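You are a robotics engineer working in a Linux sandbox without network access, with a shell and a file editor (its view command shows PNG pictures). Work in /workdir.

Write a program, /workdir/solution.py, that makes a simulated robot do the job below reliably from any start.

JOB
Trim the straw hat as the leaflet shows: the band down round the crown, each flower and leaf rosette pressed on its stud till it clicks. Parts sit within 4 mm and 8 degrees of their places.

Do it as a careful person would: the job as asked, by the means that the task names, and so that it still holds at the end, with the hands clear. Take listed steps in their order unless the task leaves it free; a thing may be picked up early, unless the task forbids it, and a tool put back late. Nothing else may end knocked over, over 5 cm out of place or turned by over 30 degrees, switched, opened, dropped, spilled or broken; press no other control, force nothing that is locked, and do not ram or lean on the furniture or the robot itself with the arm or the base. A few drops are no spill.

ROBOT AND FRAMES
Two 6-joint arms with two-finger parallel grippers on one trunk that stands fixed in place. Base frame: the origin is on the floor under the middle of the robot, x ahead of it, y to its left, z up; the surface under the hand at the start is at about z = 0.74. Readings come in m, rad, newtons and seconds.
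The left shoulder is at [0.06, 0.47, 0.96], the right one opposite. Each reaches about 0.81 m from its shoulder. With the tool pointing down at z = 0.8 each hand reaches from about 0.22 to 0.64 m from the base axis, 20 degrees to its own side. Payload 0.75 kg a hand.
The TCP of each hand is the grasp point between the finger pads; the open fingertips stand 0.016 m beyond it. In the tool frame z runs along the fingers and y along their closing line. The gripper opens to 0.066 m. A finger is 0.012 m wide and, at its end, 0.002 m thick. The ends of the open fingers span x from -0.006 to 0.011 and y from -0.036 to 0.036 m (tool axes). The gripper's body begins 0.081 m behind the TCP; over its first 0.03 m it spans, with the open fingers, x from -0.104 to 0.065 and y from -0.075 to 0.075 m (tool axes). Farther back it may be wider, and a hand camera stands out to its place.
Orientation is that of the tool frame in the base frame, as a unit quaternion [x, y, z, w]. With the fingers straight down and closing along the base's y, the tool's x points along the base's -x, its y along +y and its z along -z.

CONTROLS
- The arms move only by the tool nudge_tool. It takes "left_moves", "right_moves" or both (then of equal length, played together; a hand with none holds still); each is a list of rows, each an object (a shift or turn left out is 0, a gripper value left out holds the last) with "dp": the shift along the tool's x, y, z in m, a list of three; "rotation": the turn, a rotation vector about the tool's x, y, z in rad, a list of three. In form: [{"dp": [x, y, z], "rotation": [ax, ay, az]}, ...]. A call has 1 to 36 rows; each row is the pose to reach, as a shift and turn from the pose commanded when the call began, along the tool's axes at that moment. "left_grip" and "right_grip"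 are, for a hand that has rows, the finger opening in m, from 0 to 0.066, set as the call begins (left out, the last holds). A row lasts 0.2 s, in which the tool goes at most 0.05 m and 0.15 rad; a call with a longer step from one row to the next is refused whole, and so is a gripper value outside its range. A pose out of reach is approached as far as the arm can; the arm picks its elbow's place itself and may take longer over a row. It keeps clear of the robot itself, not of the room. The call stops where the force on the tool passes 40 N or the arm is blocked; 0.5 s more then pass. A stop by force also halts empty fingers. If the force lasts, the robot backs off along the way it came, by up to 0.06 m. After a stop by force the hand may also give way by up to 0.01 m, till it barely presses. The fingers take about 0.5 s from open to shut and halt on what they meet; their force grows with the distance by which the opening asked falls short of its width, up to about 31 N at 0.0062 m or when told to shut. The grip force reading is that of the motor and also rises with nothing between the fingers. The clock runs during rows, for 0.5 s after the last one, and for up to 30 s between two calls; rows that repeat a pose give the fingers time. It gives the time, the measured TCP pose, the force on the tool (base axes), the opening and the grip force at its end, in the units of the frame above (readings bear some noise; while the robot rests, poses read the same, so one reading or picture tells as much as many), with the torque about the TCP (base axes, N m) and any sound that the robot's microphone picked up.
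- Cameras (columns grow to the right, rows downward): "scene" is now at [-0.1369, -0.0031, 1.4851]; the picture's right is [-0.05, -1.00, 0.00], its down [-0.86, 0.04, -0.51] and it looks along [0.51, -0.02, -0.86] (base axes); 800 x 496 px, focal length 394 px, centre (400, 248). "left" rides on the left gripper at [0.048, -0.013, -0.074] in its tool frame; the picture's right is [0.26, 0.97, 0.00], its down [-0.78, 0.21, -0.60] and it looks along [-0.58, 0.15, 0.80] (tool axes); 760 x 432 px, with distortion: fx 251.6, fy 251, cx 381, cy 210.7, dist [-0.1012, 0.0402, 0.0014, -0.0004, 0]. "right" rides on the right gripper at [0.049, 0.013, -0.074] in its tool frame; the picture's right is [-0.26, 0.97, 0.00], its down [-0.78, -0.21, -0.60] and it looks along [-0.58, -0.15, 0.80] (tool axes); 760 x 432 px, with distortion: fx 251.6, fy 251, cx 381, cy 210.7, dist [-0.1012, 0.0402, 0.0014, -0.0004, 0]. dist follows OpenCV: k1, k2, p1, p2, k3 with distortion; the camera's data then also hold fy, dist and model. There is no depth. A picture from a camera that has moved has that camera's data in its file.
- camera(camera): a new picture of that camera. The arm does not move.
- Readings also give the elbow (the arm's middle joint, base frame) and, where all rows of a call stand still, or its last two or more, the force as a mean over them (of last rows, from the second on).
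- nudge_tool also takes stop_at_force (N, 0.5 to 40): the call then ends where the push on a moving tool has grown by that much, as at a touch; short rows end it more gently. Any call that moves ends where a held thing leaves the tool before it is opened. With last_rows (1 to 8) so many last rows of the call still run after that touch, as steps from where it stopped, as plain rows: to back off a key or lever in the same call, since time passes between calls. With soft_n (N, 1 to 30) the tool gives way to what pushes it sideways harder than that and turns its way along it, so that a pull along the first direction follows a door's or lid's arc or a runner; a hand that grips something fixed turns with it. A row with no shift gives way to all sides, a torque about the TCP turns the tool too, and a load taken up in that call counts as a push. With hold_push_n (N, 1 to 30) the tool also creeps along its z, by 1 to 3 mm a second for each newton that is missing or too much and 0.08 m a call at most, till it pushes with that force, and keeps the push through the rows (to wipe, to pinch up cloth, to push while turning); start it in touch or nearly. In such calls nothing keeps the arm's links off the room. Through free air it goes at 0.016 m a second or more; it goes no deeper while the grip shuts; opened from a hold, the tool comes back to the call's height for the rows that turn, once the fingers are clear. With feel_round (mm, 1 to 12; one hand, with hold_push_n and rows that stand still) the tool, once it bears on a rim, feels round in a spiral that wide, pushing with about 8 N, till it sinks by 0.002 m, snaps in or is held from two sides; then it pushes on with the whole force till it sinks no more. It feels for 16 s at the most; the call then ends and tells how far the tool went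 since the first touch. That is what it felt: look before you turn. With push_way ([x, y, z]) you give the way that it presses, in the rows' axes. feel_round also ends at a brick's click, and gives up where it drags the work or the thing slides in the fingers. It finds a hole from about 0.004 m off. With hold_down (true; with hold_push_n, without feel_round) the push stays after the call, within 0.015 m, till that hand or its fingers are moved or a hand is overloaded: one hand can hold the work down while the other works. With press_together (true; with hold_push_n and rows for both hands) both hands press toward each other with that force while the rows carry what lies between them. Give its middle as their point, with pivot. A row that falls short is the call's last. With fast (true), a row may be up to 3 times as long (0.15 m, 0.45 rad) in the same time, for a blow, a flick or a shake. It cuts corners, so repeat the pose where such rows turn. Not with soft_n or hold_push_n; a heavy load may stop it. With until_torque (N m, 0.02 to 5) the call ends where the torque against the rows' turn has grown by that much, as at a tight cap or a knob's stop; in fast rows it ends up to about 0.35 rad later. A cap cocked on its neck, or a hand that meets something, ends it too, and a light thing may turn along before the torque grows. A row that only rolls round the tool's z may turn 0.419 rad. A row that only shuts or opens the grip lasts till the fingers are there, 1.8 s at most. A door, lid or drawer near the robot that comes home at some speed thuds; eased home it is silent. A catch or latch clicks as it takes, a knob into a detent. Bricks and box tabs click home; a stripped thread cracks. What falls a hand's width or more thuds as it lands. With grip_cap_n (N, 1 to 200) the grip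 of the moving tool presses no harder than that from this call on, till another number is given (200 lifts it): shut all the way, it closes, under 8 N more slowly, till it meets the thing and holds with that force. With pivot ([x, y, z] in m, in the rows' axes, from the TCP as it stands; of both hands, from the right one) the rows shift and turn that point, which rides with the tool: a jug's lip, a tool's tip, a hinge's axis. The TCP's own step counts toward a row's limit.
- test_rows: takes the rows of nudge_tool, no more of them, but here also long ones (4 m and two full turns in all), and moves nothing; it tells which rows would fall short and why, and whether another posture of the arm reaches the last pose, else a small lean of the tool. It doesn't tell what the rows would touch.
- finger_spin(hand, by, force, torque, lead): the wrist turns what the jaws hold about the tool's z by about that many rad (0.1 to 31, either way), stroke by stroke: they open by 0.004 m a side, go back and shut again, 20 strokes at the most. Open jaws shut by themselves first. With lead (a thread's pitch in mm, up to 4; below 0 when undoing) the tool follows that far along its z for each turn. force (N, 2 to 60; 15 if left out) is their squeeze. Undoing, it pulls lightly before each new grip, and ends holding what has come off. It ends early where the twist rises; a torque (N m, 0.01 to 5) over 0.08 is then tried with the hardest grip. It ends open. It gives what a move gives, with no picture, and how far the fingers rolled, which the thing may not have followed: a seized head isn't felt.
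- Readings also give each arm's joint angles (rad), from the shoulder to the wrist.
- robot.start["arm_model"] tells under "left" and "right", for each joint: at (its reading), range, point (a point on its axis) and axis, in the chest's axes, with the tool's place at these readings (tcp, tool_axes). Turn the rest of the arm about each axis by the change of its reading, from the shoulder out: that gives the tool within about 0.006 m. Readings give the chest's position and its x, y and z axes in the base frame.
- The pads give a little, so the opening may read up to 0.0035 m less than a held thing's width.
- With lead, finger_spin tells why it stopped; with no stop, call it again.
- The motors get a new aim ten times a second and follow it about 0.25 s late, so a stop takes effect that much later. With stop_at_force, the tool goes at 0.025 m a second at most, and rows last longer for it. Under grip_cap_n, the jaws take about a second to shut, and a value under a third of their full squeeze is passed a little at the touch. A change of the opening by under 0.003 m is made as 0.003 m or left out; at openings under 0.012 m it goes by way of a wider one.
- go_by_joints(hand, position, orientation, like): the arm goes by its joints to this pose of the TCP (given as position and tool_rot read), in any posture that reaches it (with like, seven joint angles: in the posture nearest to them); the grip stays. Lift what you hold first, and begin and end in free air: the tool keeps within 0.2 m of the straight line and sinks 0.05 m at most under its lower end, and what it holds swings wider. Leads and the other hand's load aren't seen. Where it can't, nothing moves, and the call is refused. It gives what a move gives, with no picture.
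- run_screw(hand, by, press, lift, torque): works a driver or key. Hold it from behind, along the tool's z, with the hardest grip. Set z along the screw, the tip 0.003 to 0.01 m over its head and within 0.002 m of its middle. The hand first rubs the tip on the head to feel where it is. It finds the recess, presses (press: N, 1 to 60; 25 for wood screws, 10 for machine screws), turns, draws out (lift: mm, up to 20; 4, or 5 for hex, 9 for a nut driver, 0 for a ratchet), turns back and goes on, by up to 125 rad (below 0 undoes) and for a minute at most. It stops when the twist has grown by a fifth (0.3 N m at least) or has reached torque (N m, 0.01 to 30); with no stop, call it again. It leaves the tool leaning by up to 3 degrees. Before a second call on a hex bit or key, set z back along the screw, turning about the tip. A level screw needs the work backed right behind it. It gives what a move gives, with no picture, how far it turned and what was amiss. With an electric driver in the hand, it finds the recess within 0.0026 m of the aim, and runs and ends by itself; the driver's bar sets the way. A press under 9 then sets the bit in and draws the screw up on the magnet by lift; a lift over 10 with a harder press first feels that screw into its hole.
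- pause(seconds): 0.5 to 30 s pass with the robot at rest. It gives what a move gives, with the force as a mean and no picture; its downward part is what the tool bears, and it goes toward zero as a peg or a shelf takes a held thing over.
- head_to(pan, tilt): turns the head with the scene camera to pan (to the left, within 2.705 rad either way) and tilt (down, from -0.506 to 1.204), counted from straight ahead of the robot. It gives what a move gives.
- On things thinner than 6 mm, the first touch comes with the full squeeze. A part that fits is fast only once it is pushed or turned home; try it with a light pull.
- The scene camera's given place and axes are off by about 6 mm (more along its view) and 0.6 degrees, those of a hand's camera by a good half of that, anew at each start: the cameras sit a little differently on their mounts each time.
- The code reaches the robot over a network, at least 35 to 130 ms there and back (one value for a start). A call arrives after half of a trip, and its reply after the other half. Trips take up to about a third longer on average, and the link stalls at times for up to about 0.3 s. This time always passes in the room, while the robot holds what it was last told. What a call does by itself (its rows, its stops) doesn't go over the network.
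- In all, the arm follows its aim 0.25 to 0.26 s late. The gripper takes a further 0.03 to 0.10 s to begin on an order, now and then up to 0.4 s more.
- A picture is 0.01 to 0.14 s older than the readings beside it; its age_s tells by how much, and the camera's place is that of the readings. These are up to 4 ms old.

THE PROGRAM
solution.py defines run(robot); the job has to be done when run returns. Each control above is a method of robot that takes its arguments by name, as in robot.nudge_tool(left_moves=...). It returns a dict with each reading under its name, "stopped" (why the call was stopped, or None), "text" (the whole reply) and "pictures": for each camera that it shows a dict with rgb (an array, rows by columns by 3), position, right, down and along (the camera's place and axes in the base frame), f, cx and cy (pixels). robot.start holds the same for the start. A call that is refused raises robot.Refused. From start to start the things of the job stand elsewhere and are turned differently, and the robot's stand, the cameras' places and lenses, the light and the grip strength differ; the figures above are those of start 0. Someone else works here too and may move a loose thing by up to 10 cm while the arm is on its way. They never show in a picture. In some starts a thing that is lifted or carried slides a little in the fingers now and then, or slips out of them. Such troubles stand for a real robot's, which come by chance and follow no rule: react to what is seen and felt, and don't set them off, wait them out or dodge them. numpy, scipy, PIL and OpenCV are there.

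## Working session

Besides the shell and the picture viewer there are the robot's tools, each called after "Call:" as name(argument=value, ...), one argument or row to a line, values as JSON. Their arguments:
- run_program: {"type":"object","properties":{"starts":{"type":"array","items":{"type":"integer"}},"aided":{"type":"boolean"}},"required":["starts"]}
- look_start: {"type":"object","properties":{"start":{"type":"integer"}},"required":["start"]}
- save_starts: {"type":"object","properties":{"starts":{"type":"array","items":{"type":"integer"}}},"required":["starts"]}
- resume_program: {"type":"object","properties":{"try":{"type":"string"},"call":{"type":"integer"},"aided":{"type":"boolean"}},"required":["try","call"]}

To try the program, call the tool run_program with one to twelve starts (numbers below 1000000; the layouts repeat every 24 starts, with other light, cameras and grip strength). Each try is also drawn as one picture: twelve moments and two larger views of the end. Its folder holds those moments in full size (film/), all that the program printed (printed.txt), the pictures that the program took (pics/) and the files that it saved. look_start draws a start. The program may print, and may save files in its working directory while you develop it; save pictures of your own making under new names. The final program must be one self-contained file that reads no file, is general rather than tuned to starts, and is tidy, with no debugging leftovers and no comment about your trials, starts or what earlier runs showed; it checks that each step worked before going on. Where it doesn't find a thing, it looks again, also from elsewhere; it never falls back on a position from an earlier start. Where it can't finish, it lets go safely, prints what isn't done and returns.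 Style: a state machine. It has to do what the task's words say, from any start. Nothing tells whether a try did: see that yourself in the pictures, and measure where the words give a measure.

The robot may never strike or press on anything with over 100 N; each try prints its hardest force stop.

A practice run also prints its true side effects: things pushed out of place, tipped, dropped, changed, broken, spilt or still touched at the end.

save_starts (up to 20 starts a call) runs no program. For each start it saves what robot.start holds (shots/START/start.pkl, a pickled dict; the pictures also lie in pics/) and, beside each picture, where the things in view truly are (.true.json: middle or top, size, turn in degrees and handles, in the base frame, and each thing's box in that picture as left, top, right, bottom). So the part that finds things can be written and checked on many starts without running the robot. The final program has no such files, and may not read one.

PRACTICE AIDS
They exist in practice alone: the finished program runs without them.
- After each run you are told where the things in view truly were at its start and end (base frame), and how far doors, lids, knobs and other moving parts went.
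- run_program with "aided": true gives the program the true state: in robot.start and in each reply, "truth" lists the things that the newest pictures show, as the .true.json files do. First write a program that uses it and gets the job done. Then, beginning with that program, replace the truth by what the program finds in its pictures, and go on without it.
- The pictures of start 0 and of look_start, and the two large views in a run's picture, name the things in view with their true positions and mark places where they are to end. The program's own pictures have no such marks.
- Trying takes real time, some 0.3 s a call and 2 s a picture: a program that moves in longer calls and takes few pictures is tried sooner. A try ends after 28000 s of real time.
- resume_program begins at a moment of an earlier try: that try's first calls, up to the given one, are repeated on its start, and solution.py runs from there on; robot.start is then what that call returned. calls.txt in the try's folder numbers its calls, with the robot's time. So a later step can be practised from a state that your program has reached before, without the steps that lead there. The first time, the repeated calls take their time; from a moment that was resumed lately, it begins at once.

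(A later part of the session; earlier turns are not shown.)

```bash
cd /workdir; python3 -c "
import json,pickle
for s in range(24):
    d={}
    for c in ['scene','left','right']:
        for t in json.load(open(f'shots/{s}/pics/000_{c}.true.json'))['things']:
            d[(t['name'],tuple(t['centre']))]=t
    st=pickle.load(open(f'shots/{s}/start.pkl','rb'))
    print(s,[ (t['name'][:9],t['centre'][:2],t['yaw']) for k,t in sorted(d.items()) if t['name'] in ('straw hat','blue hat band','leaflet')], len(d), {t['name'] for t in d.values()}-{'blue anemone','blue hat band','leaf rosette','leaflet','pink hat rose','red hat rose','straw hat','white blossom'})
"
```

```text
0 [('blue hat ', [0.394, 0.277], -86.0), ('leaflet', [0.782, -0.06], -89.0), ('straw hat', [0.491, 0.004], -92.0)] 13 {'large orange ribbon reel'}
1 [('blue hat ', [0.452, 0.25], -91.0), ('straw hat', [0.501, -0.05], -94.0)] 11 set()
2 [('blue hat ', [0.363, 0.367], 22.0), ('leaflet', [0.689, -0.057], -86.0), ('straw hat', [0.335, -0.044], 178.0)] 12 set()
3 [('blue hat ', [0.379, 0.278], 96.0), ('straw hat', [0.492, -0.03], -92.0)] 11 set()
4 [('blue hat ', [0.466, 0.271], 86.0), ('straw hat', [0.5, -0.019], -91.0)] 12 {'drilled block'}
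5 [('blue hat ', [0.369, 0.214], 173.0), ('straw hat', [0.432, -0.125], -89.0)] 11 set()
6 [('blue hat ', [0.436, 0.296], -78.0), ('straw hat', [0.507, -0.008], -93.0)] 11 set()
7 [('blue hat ', [0.438, 0.252], -95.0), ('straw hat', [0.472, -0.034], -91.0)] 11 set()
8 [('blue hat ', [0.332, 0.304], -74.0), ('straw hat', [0.415, -0.028], -94.0)] 11 set()
9 [('blue hat ', [0.318, 0.264], -101.0), ('leaflet', [0.694, -0.127], -91.0), ('straw hat', [0.397, -0.051], -177.0)] 12 set()
10 [('blue hat ', [0.428, 0.359], -175.0), ('leaflet', [0.737, -0.145], -91.0), ('straw hat', [0.426, -0.042], -90.0)] 13 {'large orange ribbon reel'}
11 [('blue hat ', [0.354, 0.256], 108.0), ('leaflet', [0.745, 0.059], -95.0), ('straw hat', [0.419, -0.024], -2.0)] 12 set()
12 [('blue hat ', [0.401, 0.217], 63.0), ('straw hat', [0.425, -0.105], -91.0)] 11 set()
13 [('blue hat ', [0.358, 0.24], 98.0), ('straw hat', [0.413, -0.038], -90.0)] 11 set()
14 [('blue hat ', [0.313, 0.267], -89.0), ('straw hat', [0.413, -0.038], -90.0)] 10 set()
15 [('blue hat ', [0.336, 0.274], -105.0), ('leaflet', [0.719, 0.04], -92.0), ('straw hat', [0.413, -0.038], -90.0)] 12 set()
16 [('blue hat ', [0.418, 0.254], -98.0), ('straw hat', [0.469, -0.044], -95.0)] 12 {'drilled block'}
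17 [('blue hat ', [0.469, 0.355], -86.0), ('straw hat', [0.485, -0.041], -91.0)] 11 set()
18 [('blue hat ', [0.496, 0.321], -176.0), ('straw hat', [0.507, -0.067], -94.0)] 11 set()
19 [('blue hat ', [0.366, 0.364], 180.0), ('straw hat', [0.413, -0.038], -90.0)] 12 {'large orange ribbon reel'}
20 [('blue hat ', [0.29, 0.297], 82.0), ('leaflet', [0.668, 0.032], -84.0), ('straw hat', [0.353, 0.009], -91.0)] 13 {'large orange ribbon reel'}
21 [('blue hat ', [0.395, 0.27], -92.0), ('straw hat', [0.452, -0.024], 104.0)] 11 set()
22 [('blue hat ', [0.554, 0.366], 68.0), ('straw hat', [0.513, -0.037], -177.0)] 12 {'drilled block'}
23 [('blue hat ', [0.357, 0.38], 64.0), ('leaflet', [0.758, 0.036], -88.0), ('straw hat', [0.413, -0.038], -90.0)] 12 set()
```

View /workdir/runs/003_start4/pics/000_scene.png

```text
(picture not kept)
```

```bash
cd /workdir; ls -R runs; python3 -c "
from PIL import Image
W=Image.new('RGB',(1600,1200))
for i,(s,b) in enumerate([(3,(290,80,480,215)),(4,(225,160,390,270)),(2,(420,90,610,230)),(1,(280,0,480,140))]):
    im=Image.open(f'/workdir/shots/{s}/pics/000_scene.png').crop(b).resize((800,600),Image.LANCZOS)
    W.paste(im,((i%2)*800,(i//2)*600))
W.save('/tmp/a.png')
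"
```

```text
runs:
003_start4

runs/003_start4:
pics

runs/003_start4/pics:
000_left.json
000_left.png
000_right.json
000_right.png
000_scene.json
000_scene.png
```

View /tmp/a.png

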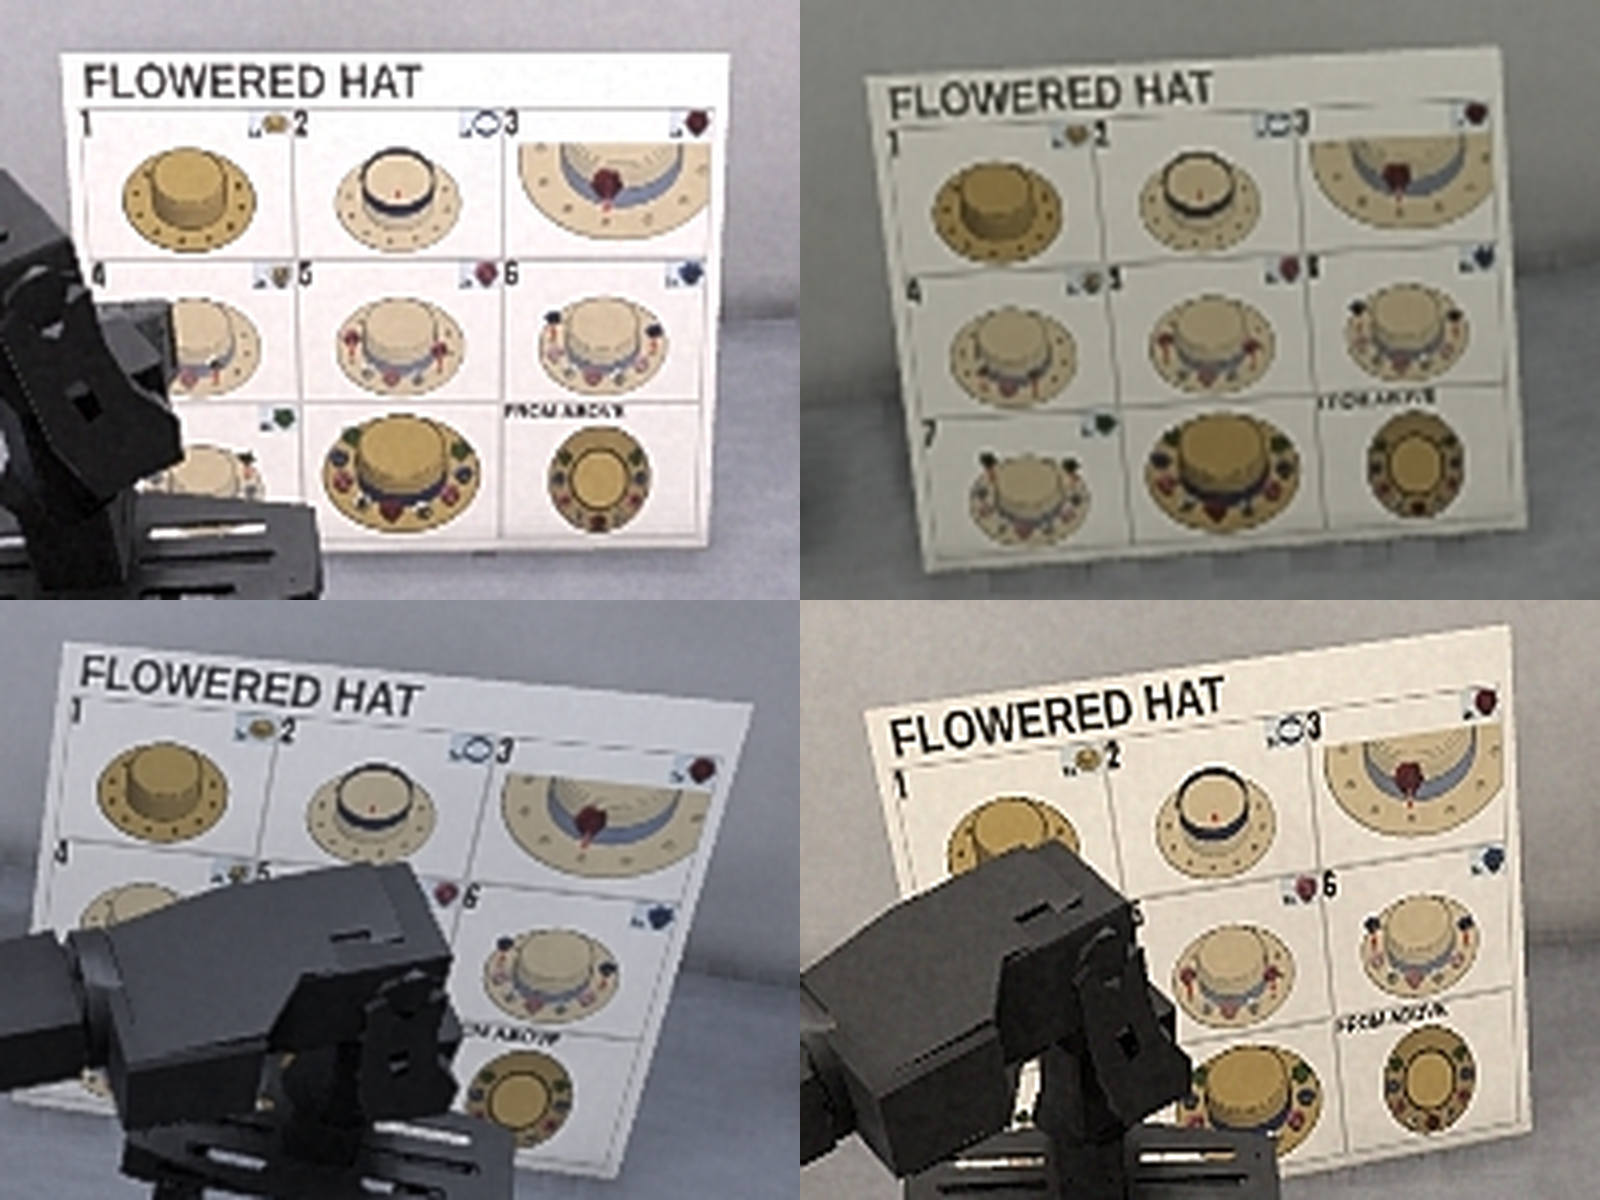

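```bash
mkdir -p /workdir/dev; cd /workdir; cat > dev/lib0.py <<'EOF'
import numpy as np, pickle, cv2, os, sys, time
from scipy.spatial.transform import Rotation as Rot
np.set_printoptions(precision=4, suppress=True, linewidth=200)
DOWN = np.diag([-1.0, 1.0, -1.0])
def Rz(a): return Rot.from_rotvec([0,0,a]).as_matrix()
def Ry(a): return Rot.from_rotvec([0,a,0]).as_matrix()
def Rx(a): return Rot.from_rotvec([a,0,0]).as_matrix()
class Bot:
    def __init__(s, robot):
        s.r = robot; s.last = robot.start; s.n = 0; s.log=[]
    def pose(s, h):
        return np.array(s.last[h+'_position']), Rot.from_quat(s.last[h+'_tool_rot']).as_matrix()
    def note(s, rep, tag=''):
        if 'left_position' in rep: s.last = rep
        s.log.append((tag, rep)); return rep
    def rows(s, h, p, R, step=0.03, astep=0.12, hold=0):
        p0, R0 = s.pose(h)
        dp = R0.T @ (np.array(p)-p0); rv = Rot.from_matrix(R0.T @ R).as_rotvec()
        n = int(max(1, np.ceil(np.linalg.norm(dp)/step), np.ceil(np.linalg.norm(rv)/astep)))
        rows=[{'dp': (dp*(i+1)/n).tolist(), 'rotation': (rv*(i+1)/n).tolist()} for i in range(n)]
        return rows+[rows[-1]]*hold
    def move(s, h, p, R=None, grip=None, step=0.03, hold=0, **kw):
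        if R is None: R = s.pose(h)[1]
        a = {h+'_moves': s.rows(h, p, R, step, hold=hold)}
        if grip is not None: a[h+'_grip'] = grip
        rep = s.note(s.r.nudge_tool(**a, **kw), 'move')
        q, Q = s.pose(h)
        print('move', h, np.array(p), 'err', (q-p)*1000, np.degrees(Rot.from_matrix(Q@R.T).as_rotvec()).round(1), rep['stopped'], 'F', rep[h+'_force'], 'gap', rep[h+'_finger_gap'], list(rep.get('pictures',{})))
        return rep
    def rel(s, h, d, n=1, grip=None, hold=0, rot=(0,0,0), **kw):
        R0 = s.pose(h)[1]; dp = R0.T @ np.array(d, float); rv=R0.T@np.array(rot,float)
        rows=[{'dp': (dp*(i+1)/n).tolist(), 'rotation': (rv*(i+1)/n).tolist()} for i in range(n)]
        a = {h+'_moves': rows+[rows[-1]]*hold}
        if grip is not None: a[h+'_grip'] = grip
        p0=s.pose(h)[0]
        rep = s.note(s.r.nudge_tool(**a, **kw), 'rel')
        print('rel', h, np.array(d)*1000, 'went', (s.pose(h)[0]-p0)*1000, 'at', s.pose(h)[0], rep['stopped'], 'F', rep[h+'_force'], 'gap', rep[h+'_finger_gap'], rep[h+'_finger_force'], {k:v for k,v in rep.items() if 'sound' in k or 'heard' in k})
        return rep
    def cam(s, c, tag=''):
        rep = s.r.camera(camera=c)
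        rep = dict(rep); rep['state']={k:v for k,v in s.last.items() if k!='pictures'}
        s.log.append((tag or 'cam', rep))
        return rep['pictures'][c]
    def save(s):
        pickle.dump(s.log, open('log.pkl','wb'))
def thing(rep, name):
    return [t for t in rep['truth'] if t['name']==name]
EOF
cat > dev/e1.py <<'EOF'
def run(robot):
    b = Bot(robot)
    print(os.getcwd(), os.listdir('.'), os.path.exists('/workdir/dev'))
    print(robot.start['truth'])
    try:
        r=b.move('left', [0.35,0.45,1.0], DOWN); print(r['text']); print(r.keys())
        r=robot.head_to(pan=0.0, tilt=0.85); print(r['text']); b.note(r)
        r=robot.camera(camera='scene'); print(r['text'], r.keys())
        b.move('right', [0.40,-0.04,0.95], DOWN)
        b.cam('right')
        b.move('right', [0.55,-0.04,0.93], Ry(-0.7)@DOWN)
        b.cam('right')
        b.move('right', [0.35,-0.04,0.95], DOWN)
        b.move('right', [0.37,-0.02,0.83], DOWN)
        b.cam('right')
        b.move('right', [0.37,-0.02,0.79], DOWN)
        b.cam('right')
        b.move('right', [0.37,-0.02,0.9], DOWN)
        b.move('right', [0.472,-0.249,0.85], DOWN)
        b.move('right', [0.472,-0.249,0.80], DOWN)
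        b.cam('right')
        b.move('right', [0.33,-0.33,0.85], DOWN)
        b.move('right', [0.33,-0.33,0.80], Ry(-0.6)@DOWN)
        b.cam('right')
        b.move('left', [0.40,0.27,0.83], DOWN)
        b.cam('left')
        b.move('left', [0.40,0.27,0.83], DOWN, grip=0.0, hold=4)
        b.cam('left')
    finally:
        b.save()
EOF
cat dev/lib0.py dev/e1.py > solution.py
```

```text
(no output)
```

Call:
run_program(
  starts=[4],
  aided=true,
)

```text
start 4: the program ran to its end; ended at 25 s after 23 calls; force stops 0; side effects: none; picture: runs/004_start4/film.png
truly, at the start (base frame, m): straw hat middle [0.5, -0.019, 0.778], turned -91.0 degrees; blue hat band middle [0.466, 0.271, 0.756], turned 86.0 degrees; leaf rosette middle [0.382, -0.443, 0.752], turned -60.0 degrees; blue anemone middle [0.642, -0.36, 0.751], turned -151.0 degrees; pink hat rose middle [0.66, 0.224, 0.756], turned -13.0 degrees; white blossom middle [0.543, -0.296, 0.751], turned 56.0 degrees; red hat rose middle [0.513, -0.397, 0.758], turned -81.0 degrees; white blossom middle [0.389, -0.279, 0.751], turned -94.0 degrees; pink hat rose middle [0.547, -0.216, 0.756], turned -98.0 degrees; blue anemone middle [0.676, 0.34, 0.751], turned 139.0 degrees; leaf rosette middle [0.472, -0.249, 0.752], turned 156.0 degrees; drilled block middle [0.608, 0.855, 0.761], turned -90.0 degrees
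truly, at the end (base frame, m): straw hat middle [0.5, -0.019, 0.778], turned -91.0 degrees; blue hat band middle [0.466, 0.271, 0.756], turned 86.0 degrees; leaf rosette middle [0.382, -0.443, 0.752], turned -60.0 degrees; blue anemone middle [0.642, -0.36, 0.751], turned -151.0 degrees; pink hat rose middle [0.66, 0.224, 0.756], turned -13.0 degrees; white blossom middle [0.543, -0.296, 0.751], turned 56.0 degrees; red hat rose middle [0.513, -0.397, 0.758], turned -81.0 degrees; white blossom middle [0.389, -0.279, 0.751], turned -94.0 degrees; pink hat rose middle [0.547, -0.216, 0.756], turned -98.0 degrees; blue anemone middle [0.676, 0.34, 0.751], turned 139.0 degrees; leaf rosette middle [0.472, -0.249, 0.752], turned 156.0 degrees
xt', 't', 'left_position', 'left_tool_rot', 'left_force', 'left_ft_torque', 'left_finger_gap', 'left_finger_force', 'left_joint angles', 'left_elbow', 'right_position', 'right_tool_rot', 'right_force', 'right_ft_torque', 'right_finger_gap', 'right_finger_force', 'right_joint angles', 'right_elbow', "left joints allow a turn about the tool's z of", 'chest position', 'chest axes', 'head pan, tilt', 'truth', 'pictures'])
t: 3.2
left_position: [0.3512, 0.4517, 0.9981]
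left_tool_rot: [0.0, 1.0, 0.001, -0.003]
left_force: [3.1, 0.9, 0.6]
left_ft_torque: [-0.01, 0.09, 0.01]
left_finger_gap: 0.066
left_finger_force: 0.1
left_joint angles: [0.065, -0.194, 0.0, 1.993, -0.002, 1.349, 0.065]
left_elbow: [0.061, 0.4701, 1.266]
right_position: [0.3954, -0.3972, 1.0096]
right_tool_rot: [-0.001, 1.0, -0.001, -0.006]
right_force: [0.7, -0.2, 1.2]
right_ft_torque: [0.0, 0.08, -0.02]
right_finger_gap: 0.066
right_finger_force: 0.1
right_joint angles: [0.213, -0.03, 0.0, 1.777, 0.002, 1.408, 0.209]
right_elbow: [0.109, -0.4588, 1.262]
chest position: [-0.0001, 0.0001, 0.9599]
chest axes: [[1.0, 0.0, 0.0], [0.0, 1.0, 0.0], [0.0, 0.0, 1.0]]
head pan, tilt: [0.002, 0.848]
taken dict_keys(['stopped', 'text', 'taken', 'truth', 'pictures'])
move right [ 0.4  -0.04  0.95] err [-0.1 -2.3 -2.6] [-0.7  0.1  0.3] None F [-4.2, -4.1, -1.6] gap 0.066 []
move right [ 0.55 -0.04  0.93] err [-1.   0.2  1.2] [ 0.2  0.6 -0.4] None F [-0.6, -2.6, 1.2] gap 0.066 []
move right [ 0.35 -0.04  0.95] err [  3.5   1.1 -14.9] [-1.1 -0.6  0.2] None F [3.8, 4.7, 0.3] gap 0.066 []
move right [ 0.37 -0.02  0.83] err [-3.2  0.2 14.6] [ 0.7 -0.5 -0.2] None F [-2.2, -3.6, 1.0] gap 0.066 []
move right [ 0.37 -0.02  0.79] err [ 0.5  0.8 -0.8] [ 0.   0.2 -0.2] None F [-1.5, -2.7, 1.1] gap 0.066 []
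move right [ 0.37 -0.02  0.9 ] err [  0.   -2.5 -18.9] [-1.1  1.   0.3] None F [1.2, 0.9, -1.7] gap 0.066 []
move right [ 0.472 -0.249  0.85 ] err [2.4 0.4 5.7] [ 1.3 -0.1 -0.3] None F [5.1, 1.2, -0.4] gap 0.066 []
move right [ 0.472 -0.249  0.8  ] err [ 3.1  2.4 14.4] [ 1.  -1.3  0.2] None F [0.1, -0.7, 1.3] gap 0.066 []
move right [ 0.33 -0.33  0.85] err [-0.6  2.6 -6.8] [-0.3  0.7  0.2] None F [2.2, 1.0, -0.8] gap 0.066 []
move right [ 0.33 -0.33  0.8 ] err [1.2 1.  6.2] [ 0.8 -0.6 -1. ] None F [1.0, 0.9, 0.3] gap 0.066 []
move left [0.4  0.27 0.83] err [1.  3.1 2.2] [0.7 0.1 0. ] None F [-2.9, 1.3, 1.0] gap 0.066 []
move left [0.4  0.27 0.83] err [ 3.  -1.4  0.6] [ 0.  -0.7  0.1] None F [-0.8, 1.1, 1.1] gap 0.0 []
```

```bash
cd /workdir/runs/004_start4; ls -R . | head -60; head -c 3500 printed.txt; cat calls.txt | cut -c1-200
```

```text
.:
calls.txt
film
film.png
log.pkl
pics
printed.txt
solution.py

./film:
00_0s.png
01_3s.png
02_3s.png
03_8s.png
04_8s.png
05_14s.png
06_14s.png
07_19s.png
08_19s.png
09_25s.png
10_25s.png
11_25s.png

./pics:
000_left.json
000_left.png
000_right.json
000_right.png
000_scene.json
000_scene.png
003_scene.json
003_scene.png
005_right.json
005_right.png
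007_right.json
007_right.png
011_right.json
011_right.png
013_right.json
013_right.png
018_right.json
018_right.png
022_right.json
022_right.png
024_left.json
024_left.png
027_left.json
027_left.png
/workdir/runs/004_start4 ['.link', 'solution.py', 'printed.txt', 'pics'] True
[{'name': 'straw hat', 'centre': [0.5, -0.019, 0.778], 'size': [0.3, 0.3, 0.076], 'yaw': -91.0, 'tilt': 0, 'foot_top_z': [0.74, 0.816]}, {'name': 'blue hat band', 'centre': [0.466, 0.271, 0.756], 'size': [0.177, 0.177, 0.032], 'yaw': 86.0, 'tilt': 0, 'foot_top_z': [0.74, 0.772]}, {'name': 'leaf rosette', 'centre': [0.382, -0.443, 0.752], 'size': [0.042, 0.044, 0.024], 'yaw': -60.0, 'tilt': 0, 'foot_top_z': [0.74, 0.763]}, {'name': 'blue anemone', 'centre': [0.642, -0.36, 0.751], 'size': [0.039, 0.039, 0.022], 'yaw': -151.0, 'tilt': 0, 'foot_top_z': [0.74, 0.762]}, {'name': 'pink hat rose', 'centre': [0.66, 0.224, 0.756], 'size': [0.04, 0.04, 0.032], 'yaw': -13.0, 'tilt': 0, 'foot_top_z': [0.74, 0.772]}, {'name': 'white blossom', 'centre': [0.543, -0.296, 0.751], 'size': [0.039, 0.039, 0.022], 'yaw': 56.0, 'tilt': 0, 'foot_top_z': [0.74, 0.762]}, {'name': 'red hat rose', 'centre': [0.513, -0.397, 0.758], 'size': [0.046, 0.046, 0.036], 'yaw': -81.0, 'tilt': 0, 'foot_top_z': [0.74, 0.776]}, {'name': 'white blossom', 'centre': [0.389, -0.279, 0.751], 'size': [0.039, 0.039, 0.022], 'yaw': -94.0, 'tilt': 0, 'foot_top_z': [0.74, 0.762]}, {'name': 'pink hat rose', 'centre': [0.547, -0.216, 0.756], 'size': [0.04, 0.04, 0.032], 'yaw': -98.0, 'tilt': 0, 'foot_top_z': [0.74, 0.772]}, {'name': 'blue anemone', 'centre': [0.676, 0.34, 0.751], 'size': [0.039, 0.039, 0.022], 'yaw': 139.0, 'tilt': 0, 'foot_top_z': [0.74, 0.762]}, {'name': 'leaf rosette', 'centre': [0.472, -0.249, 0.752], 'size': [0.042, 0.044, 0.024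], 'yaw': 156.0, 'tilt': 0, 'foot_top_z': [0.74, 0.763]}, {'name': 'drilled block', 'centre': [0.608, 0.855, 0.761], 'size': [0.24, 0.07, 0.042], 'yaw': -90.0, 'tilt': 0, 'foot_top_z': [0.74, 0.782]}]
move left [0.35 0.45 1.  ] err [ 1.4  1.7 -1.2] [ 0.1  0.6 -0.2] None F [3.7, 0.3, 0.7] gap 0.066 []
t: 2.0
left_position: [0.3514, 0.4517, 0.9988]
left_tool_rot: [0.002, 1.0, 0.001, -0.005]
left_force: [3.7, 0.3, 0.7]
left_ft_torque: [0.04, 0.08, 0.0]
left_finger_gap: 0.066
left_finger_force: 0.0
left_joint angles: [0.065, -0.19, 0.0, 1.988, -0.002, 1.356, 0.059]
left_elbow: [0.062, 0.47, 1.2659]
right_position: [0.3954, -0.3972, 1.0097]
right_tool_rot: [-0.001, 1.0, -0.001, -0.006]
right_force: [1.2, 0.2, 1.1]
right_ft_torque: [-0.02, 0.09, 0.0]
right_finger_gap: 0.066
right_finger_force: 0.0
right_joint angles: [0.213, -0.03, 0.0, 1.777, 0.002, 1.408, 0.209]
right_elbow: [0.109, -0.4588, 1.262]
left joints allow a turn about the tool's z of: [3.142, -2.967]
chest position: [-0.0001, 0.0001, 0.9599]
chest axes: [[1.0, 0.0, 0.0], [0.0, 1.0, 0.0], [0.0, 0.0, 1.0]]
head pan, tilt: [-0.295, 0.703]
dict_keys(['stopped', 'text', 't', 'left_position', 'left_tool_rot', 'left_force', 'left_ft_torque', 'left_finger_gap', 'left_finger_force', 'left_joint angles', 'left_elbow', 'right_position', 'right_tool_rot', 'right_force', 'right_ft_torque', 'right_finger_gap', 'right_finger_force', 'right_joint angles', 'right_elbow', "left joints allow a turn about the tool's z of", 'chest position', 'chest axes', 'head pan, tilt', 'truth', 'pictures'])
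t: 3.2
left_position: [0.3512, 0.4517, 0.9981]
left_tool_rot: [0.0, 1.0, 0.001, -0.003]
left_force: [3.1, 0.9, 0.6]
left_ft_torque: [-0.01, 0.09, 0.01]
left_finger_gap: 0.066
left_finger_force: 0.1
left_joint angles: [0.065, -0.194, 0.0, 1.993, -0.002, 1.349, 0.065]
left_elbow: [0.061, 0.4701, 1.266]
right_position: [0.3954, -0.3972, 1.00961 2.0 s nudge_tool
2 3.2 s head_to
3 3.3 s camera
4 6.4 s nudge_tool
5 6.5 s camera
6 8.3 s nudge_tool
7 8.3 s camera
8 10.3 s nudge_tool
9 11.6 s nudge_tool
10 11.7 s camera
11 12.7 s nudge_tool
12 12.7 s camera
13 14.2 s nudge_tool
14 16.5 s nudge_tool
15 17.5 s nudge_tool
16 17.5 s camera
17 19.3 s nudge_tool
18 21.1 s nudge_tool
19 21.2 s camera
20 23.5 s nudge_tool
21 23.6 s camera
22 25.1 s nudge_tool
23 25.2 s camera
```

View /workdir/runs/004_start4/film.png

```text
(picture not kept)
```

```bash
cd /workdir; cat > dev/mont.py <<'EOF'
import sys
from PIL import Image, ImageDraw
def mont(files, out, cols=2, scale=1.0, rot=False, crop=None, labels=None):
    ims=[]
    for i,f in enumerate(files):
        im=Image.open(f).convert('RGB') if isinstance(f,str) else Image.fromarray(f)
        if crop: im=im.crop(crop)
        if rot: im=im.rotate(180)
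        if scale!=1: im=im.resize((int(im.width*scale),int(im.height*scale)),Image.BICUBIC)
        lab=labels[i] if labels else (f.split('/')[-1] if isinstance(f,str) else str(i))
        ImageDraw.Draw(im).text((3,3),lab,fill=(255,255,0))
        ims.append(im)
    w=max(i.width for i in ims); h=max(i.height for i in ims)
    rows=(len(ims)+cols-1)//cols
    W=Image.new('RGB',(w*cols,h*rows))
    for i,im in enumerate(ims): W.paste(im,((i%cols)*w,(i//cols)*h))
    W.save(out)
if __name__=='__main__':
    import argparse
    a=argparse.ArgumentParser(); a.add_argument('files',nargs='+'); a.add_argument('-o',default='/tmp/a.png'); a.add_argument('-c',type=int,default=2); a.add_argument('-s',type=float,default=1); a.add_argument('-r',action='store_true'); a.add_argument('--crop',default=None)
    x=a.parse_args(); mont(x.files,x.o,x.c,x.s,x.r,tuple(map(int,x.crop.split(','))) if x.crop else None)
EOF
cd runs/004_start4/pics; python3 /workdir/dev/mont.py -r 005_right.png 007_right.png 011_right.png 013_right.png 018_right.png 022_right.png 024_left.png 027_left.png
```

```text
(no output)
```

View /tmp/a.png

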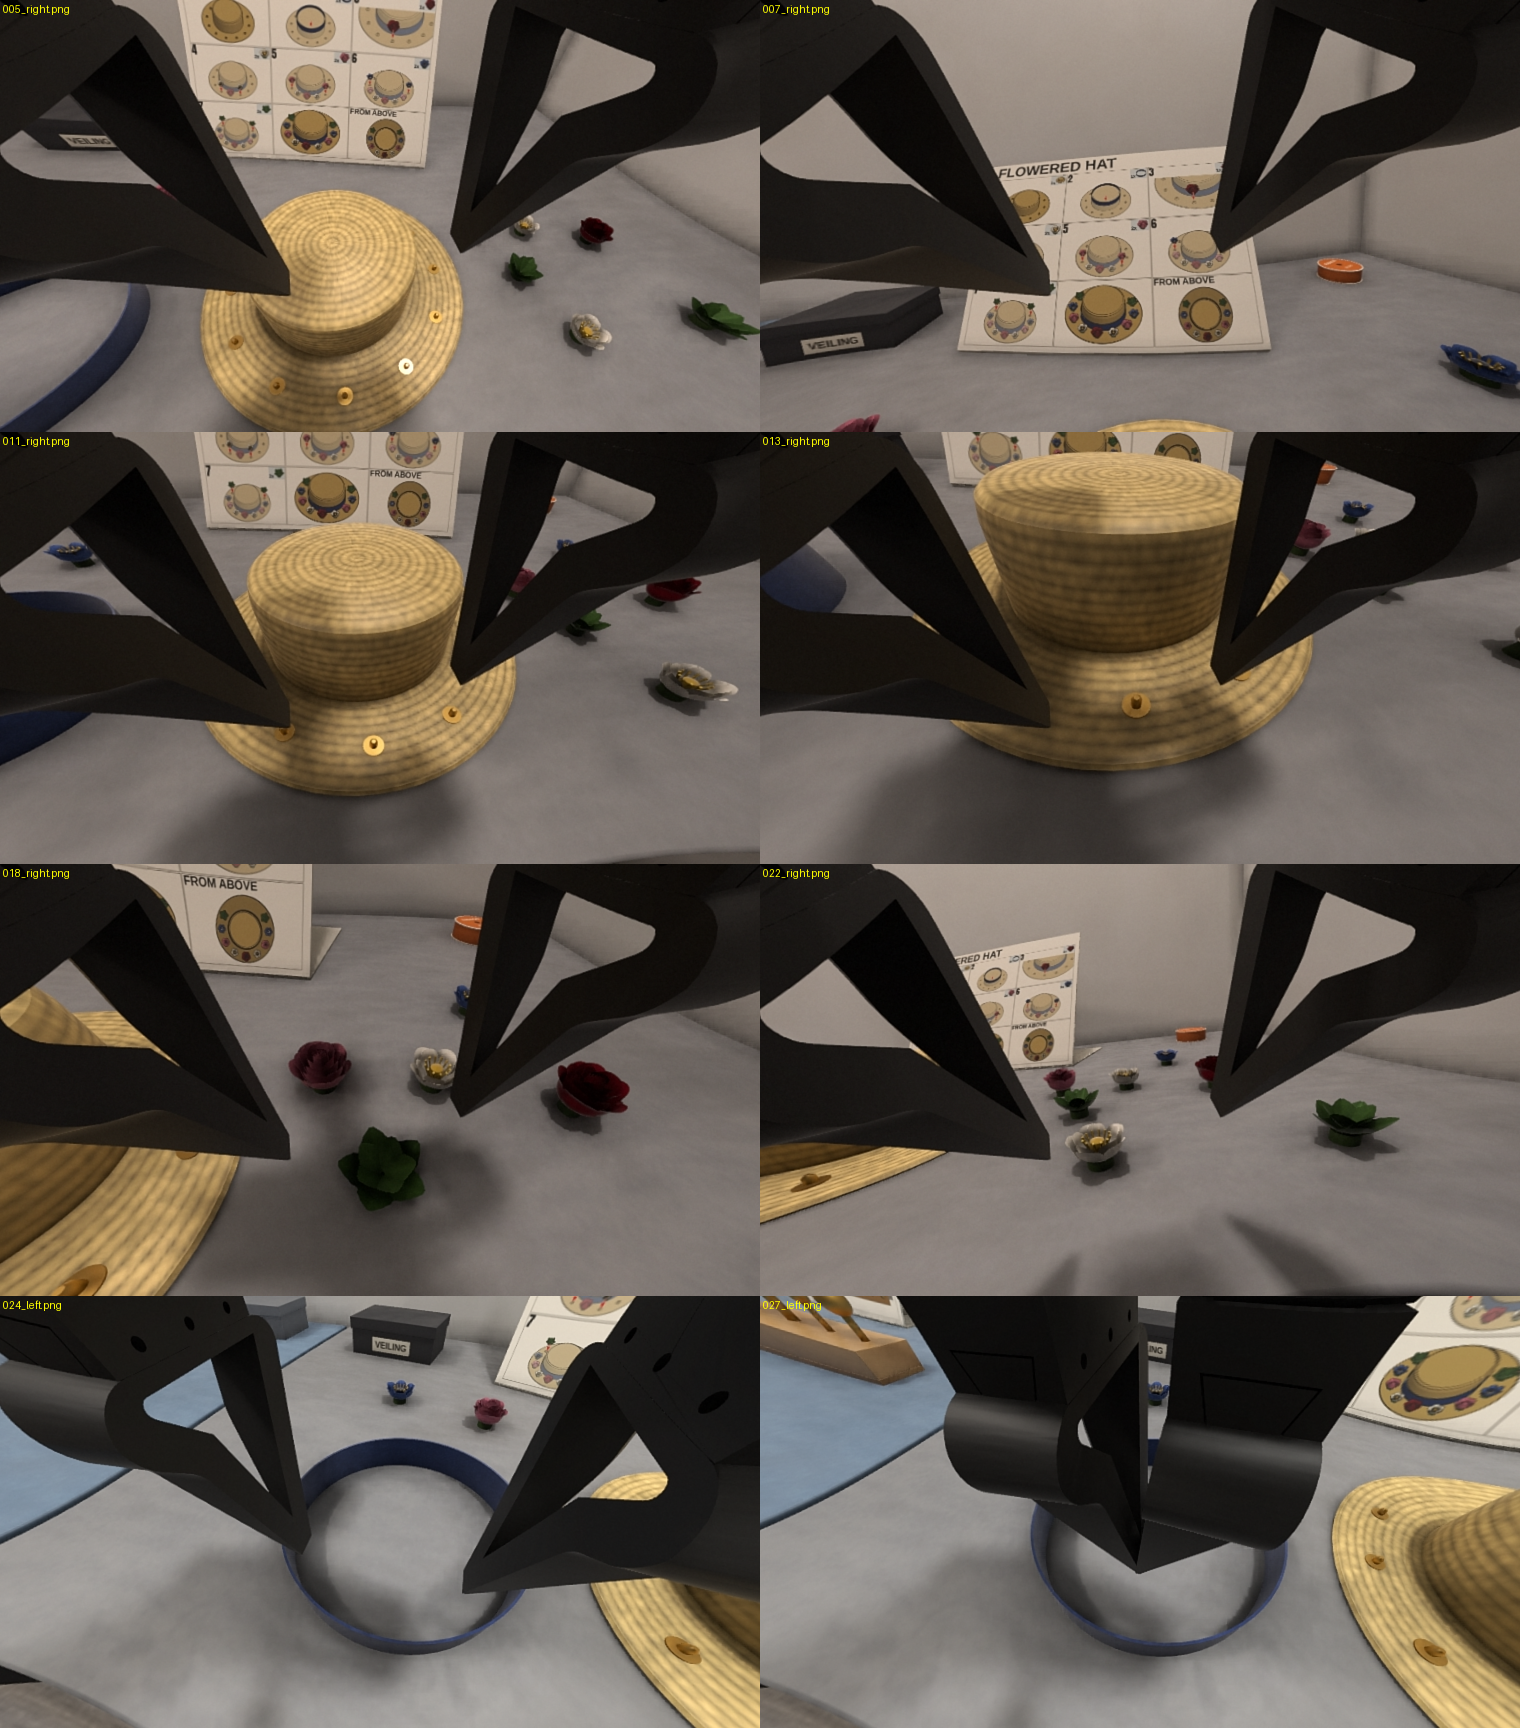

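```bash
cd /workdir/runs/004_start4/pics; python3 -c "
from PIL import Image
W=Image.new('RGB',(1600,1200))
for i,(f,b) in enumerate([('013_right.png',(316,228,436,318)),('022_right.png',(280,190,400,325)),('022_right.png',(530,210,650,300)),('018_right.png',(270,160,670,360))]):
    im=Image.open(f).rotate(180).crop(b); s=min(800/im.width,600/im.height); im=im.resize((int(im.width*s),int(im.height*s)),Image.BICUBIC)
    im=im.point(lambda v:int(255*(v/255)**0.6))
    W.paste(im,((i%2)*800,(i//2)*600))
W.save('/tmp/a.png')
"; python3 -c "
import pickle
L=pickle.load(open('../log.pkl','rb'))
for tag,r in L:
    if tag=='cam': print(r['truth'][:3], {k:v for k,v in list(r['pictures'].values())[0].items() if k!='rgb'}); break
"
```

```text
[{'name': 'straw hat', 'centre': [0.5, -0.019, 0.778], 'size': [0.3, 0.3, 0.076], 'yaw': -91.0, 'tilt': 0, 'foot_top_z': [0.74, 0.816]}, {'name': 'blue hat band', 'centre': [0.466, 0.271, 0.756], 'size': [0.177, 0.177, 0.032], 'yaw': 86.0, 'tilt': 0, 'foot_top_z': [0.74, 0.772]}, {'name': 'leaf rosette', 'centre': [0.382, -0.443, 0.752], 'size': [0.042, 0.044, 0.024], 'yaw': -60.0, 'tilt': 0, 'foot_top_z': [0.74, 0.763]}] {'position': array([ 0.3511, -0.029 ,  1.0212]), 'right': array([ 0.2497,  0.9682, -0.0114]), 'down': array([ 0.7771, -0.1934,  0.5988]), 'along': array([ 0.5777, -0.1584, -0.8008]), 'f': 251.6, 'cx': 381.0, 'cy': 210.7, 'fy': 251.0, 'dist': array([-0.1012,  0.0402,  0.0014, -0.0004,  0.    ]), 'model': 'radial', 'age_s': 0.076}
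```

View /tmp/a.png

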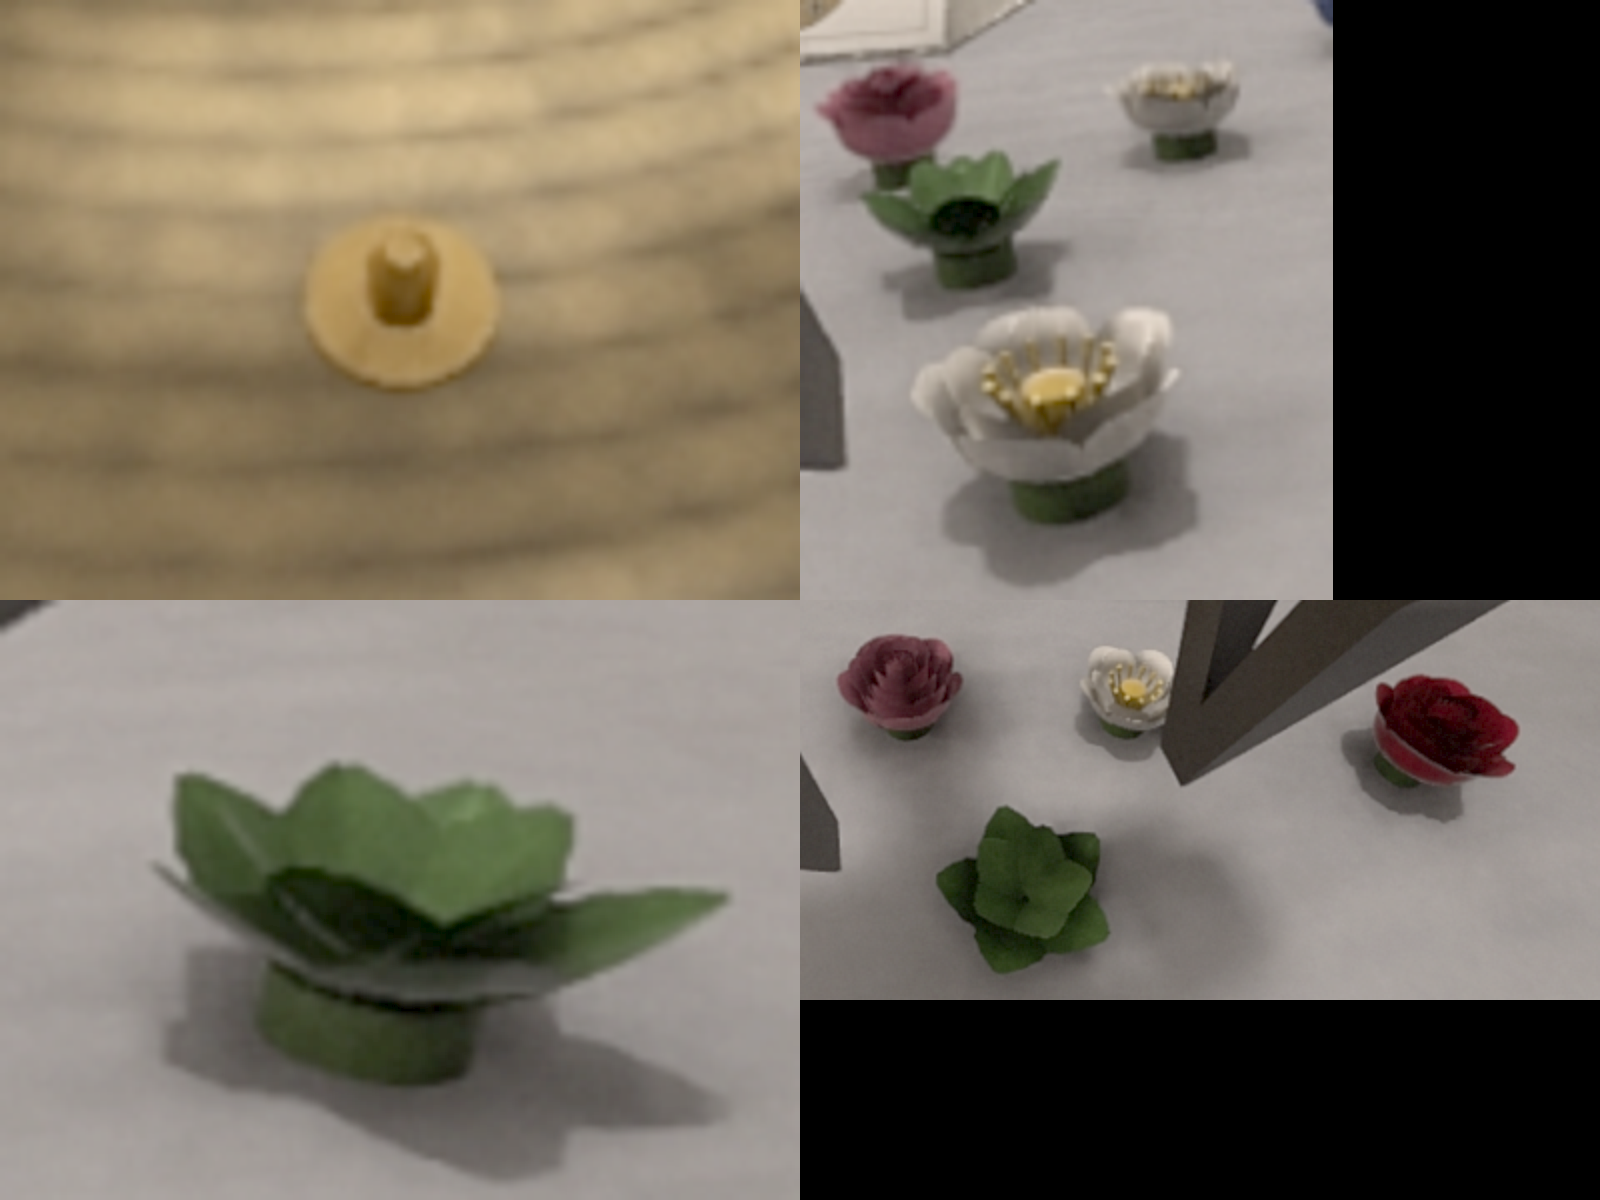

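```bash
cd /workdir; python3 -c "
import pickle, numpy as np
from scipy.spatial.transform import Rotation as Rot
np.set_printoptions(precision=4,suppress=True,linewidth=200)
for s in range(0,24,2):
    st=pickle.load(open(f'shots/{s}/start.pkl','rb'))
    for h in ['left','right']:
        p=st['pictures'][h]; R=Rot.from_quat(st[h+'_tool_rot']).as_matrix(); t=np.array(st[h+'_position'])
        print(s,h,R.T@(p['position']-t),R.T@p['right'],R.T@p['along'],p['f'],p['fy'],p['cx'],p['cy'],p['dist'])
    p=st['pictures']['scene']; print('   ',p['position'],p['f'],p['cx'],p['cy'])
"
python3 dev/mont.py -s 0.5 -c 4 shots/{0..23}/pics/000_left.png
```

```text
0 left [ 0.048  -0.0127 -0.0745] [0.2573 0.9664 0.0003] [-0.5752  0.153   0.8036] 251.6 251.0 381.0 210.7 [-0.1012  0.0402  0.0014 -0.0004  0.    ]
0 right [ 0.0491  0.0128 -0.0739] [-0.2561  0.9667  0.0009] [-0.5773 -0.1537  0.8019] 251.6 251.0 381.0 210.7 [-0.1012  0.0402  0.0014 -0.0004  0.    ]
    [-0.1369 -0.0031  1.4851] 394.5 400.0 248.0
2 left [ 0.0482 -0.0118 -0.0744] [ 0.2561  0.9666 -0.0013] [-0.5758  0.1536  0.803 ] 251.6 251.0 381.0 210.7 [-0.1012  0.0402  0.0014 -0.0004  0.    ]
2 right [ 0.049   0.0123 -0.0738] [-0.2551  0.9669 -0.0009] [-0.5758 -0.1512  0.8034] 251.6 251.0 381.0 210.7 [-0.1012  0.0402  0.0014 -0.0004  0.    ]
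    [-0.1319  0.02    1.4936] 336.8 400.0 248.0
4 left [ 0.0478 -0.0124 -0.0746] [0.256  0.9667 0.001 ] [-0.5764  0.1519  0.803 ] 251.6 251.0 381.0 210.7 [-0.1012  0.0402  0.0014 -0.0004  0.    ]
4 right [ 0.0489  0.0125 -0.0739] [-0.2565  0.9666 -0.0002] [-0.5769 -0.1529  0.8024] 251.6 251.0 381.0 210.7 [-0.1012  0.0402  0.0014 -0.0004  0.    ]
    [-0.1216 -0.0259  1.5121] 326.6 400.0 248.0
6 left [ 0.0481 -0.0118 -0.0745] [0.2555 0.9668 0.0003] [-0.5763  0.1519  0.803 ] 251.6 251.0 381.0 210.7 [-0.1012  0.0402  0.0014 -0.0004  0.    ]
6 right [ 0.0487  0.0124 -0.0741] [-0.2569  0.9665  0.0002] [-0.5772 -0.1535  0.802 ] 251.6 251.0 381.0 210.7 [-0.1012  0.0402  0.0014 -0.0004  0.    ]
    [-0.1203 -0.0031  1.5072] 319.5 400.0 248.0
8 left [ 0.0495 -0.0119 -0.0743] [0.2551 0.9669 0.0002] [-0.5789  0.1527  0.801 ] 251.6 251.0 381.0 210.7 [-0.1012  0.0402  0.0014 -0.0004  0.    ]
8 right [ 0.0483  0.0126 -0.0741] [-0.2563  0.9666  0.0003] [-0.5772 -0.1533  0.8021] 251.6 251.0 381.0 210.7 [-0.1012  0.0402  0.0014 -0.0004  0.    ]
    [-0.1262  0.002   1.4978] 298.4 400.0 248.0
10 left [ 0.0494 -0.0122 -0.0744] [ 0.2557  0.9667 -0.0009] [-0.5763  0.1531  0.8027] 251.6 251.0 381.0 210.7 [-0.1012  0.0402  0.0014 -0.0004  0.    ]
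10 right [ 0.0482  0.0129 -0.0742] [-0.2559  0.9667 -0.0001] [-0.5755 -0.1523  0.8034] 251.6 251.0 381.0 210.7 [-0.1012  0.0402  0.0014 -0.0004  0.    ]
    [-0.1411 -0.0028  1.4811] 310.1 400.0 248.0
12 left [ 0.0489 -0.0122 -0.0744] [0.2547 0.967  0.0011] [-0.5763  0.1509  0.8032] 251.6 251.0 381.0 210.7 [-0.1012  0.0402  0.0014 -0.0004  0.    ]
12 right [ 0.0485  0.0124 -0.0741] [-0.2567  0.9665  0.0013] [-0.577  -0.1543  0.802 ] 251.6 251.0 381.0 210.7 [-0.1012  0.0402  0.0014 -0.0004  0.    ]
    [-0.1414  0.0133  1.482 ] 302.0 400.0 248.0
14 left [ 0.0476 -0.0129 -0.0743] [0.2558 0.9668 0.001 ] [-0.5756  0.1515  0.8036] 251.6 251.0 381.0 210.7 [-0.1012  0.0402  0.0014 -0.0004  0.    ]
14 right [ 0.0492  0.0133 -0.0737] [-0.2568  0.9664  0.0012] [-0.5751 -0.1538  0.8035] 251.6 251.0 381.0 210.7 [-0.1012  0.0402  0.0014 -0.0004  0.    ]
    [-0.1266 -0.0243  1.5025] 301.4 400.0 248.0
16 left [ 0.0496 -0.0132 -0.0745] [0.2562 0.9666 0.0011] [-0.5764  0.1519  0.8029] 251.6 251.0 381.0 210.7 [-0.1012  0.0402  0.0014 -0.0004  0.    ]
16 right [ 0.0484  0.0129 -0.0741] [-0.2562  0.9666 -0.0004] [-0.577  -0.1525  0.8023] 251.6 251.0 381.0 210.7 [-0.1012  0.0402  0.0014 -0.0004  0.    ]
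    [-0.1231 -0.0004  1.5024] 355.7 400.0 248.0
18 left [ 0.0468 -0.0131 -0.0734] [0.2561 0.9666 0.0027] [-0.5753  0.1503  0.804 ] 251.6 251.0 381.0 210.7 [-0.1012  0.0402  0.0014 -0.0004  0.    ]
18 right [ 0.0455  0.0122 -0.0697] [-0.2573  0.9664  0.0022] [-0.5761 -0.1552  0.8026] 251.6 251.0 381.0 210.7 [-0.1012  0.0402  0.0014 -0.0004  0.    ]
    [-0.1208  0.014   1.5081] 366.5 400.0 248.0
20 left [ 0.0475 -0.0124 -0.0742] [ 0.2571  0.9664 -0.0005] [-0.5757  0.1535  0.8032] 251.6 251.0 381.0 210.7 [-0.1012  0.0402  0.0014 -0.0004  0.    ]
20 right [ 0.0489  0.0124 -0.0741] [-0.2568  0.9665  0.0001] [-0.5756 -0.1529  0.8032] 251.6 251.0 381.0 210.7 [-0.1012  0.0402  0.0014 -0.0004  0.    ]
    [-0.1296 -0.0107  1.4942] 394.0 400.0 248.0
22 left [ 0.0495 -0.013  -0.0743] [ 0.2563  0.9666 -0.002 ] [-0.5767  0.1545  0.8023] 251.6 251.0 381.0 210.7 [-0.1012  0.0402  0.0014 -0.0004  0.    ]
22 right [ 0.0482  0.0128 -0.074 ] [-0.2568  0.9665 -0.0017] [-0.5764 -0.1517  0.803 ] 251.6 251.0 381.0 210.7 [-0.1012  0.0402  0.0014 -0.0004  0.    ]
    [-0.1363  0.0067  1.486 ] 385.4 400.0 248.0
```

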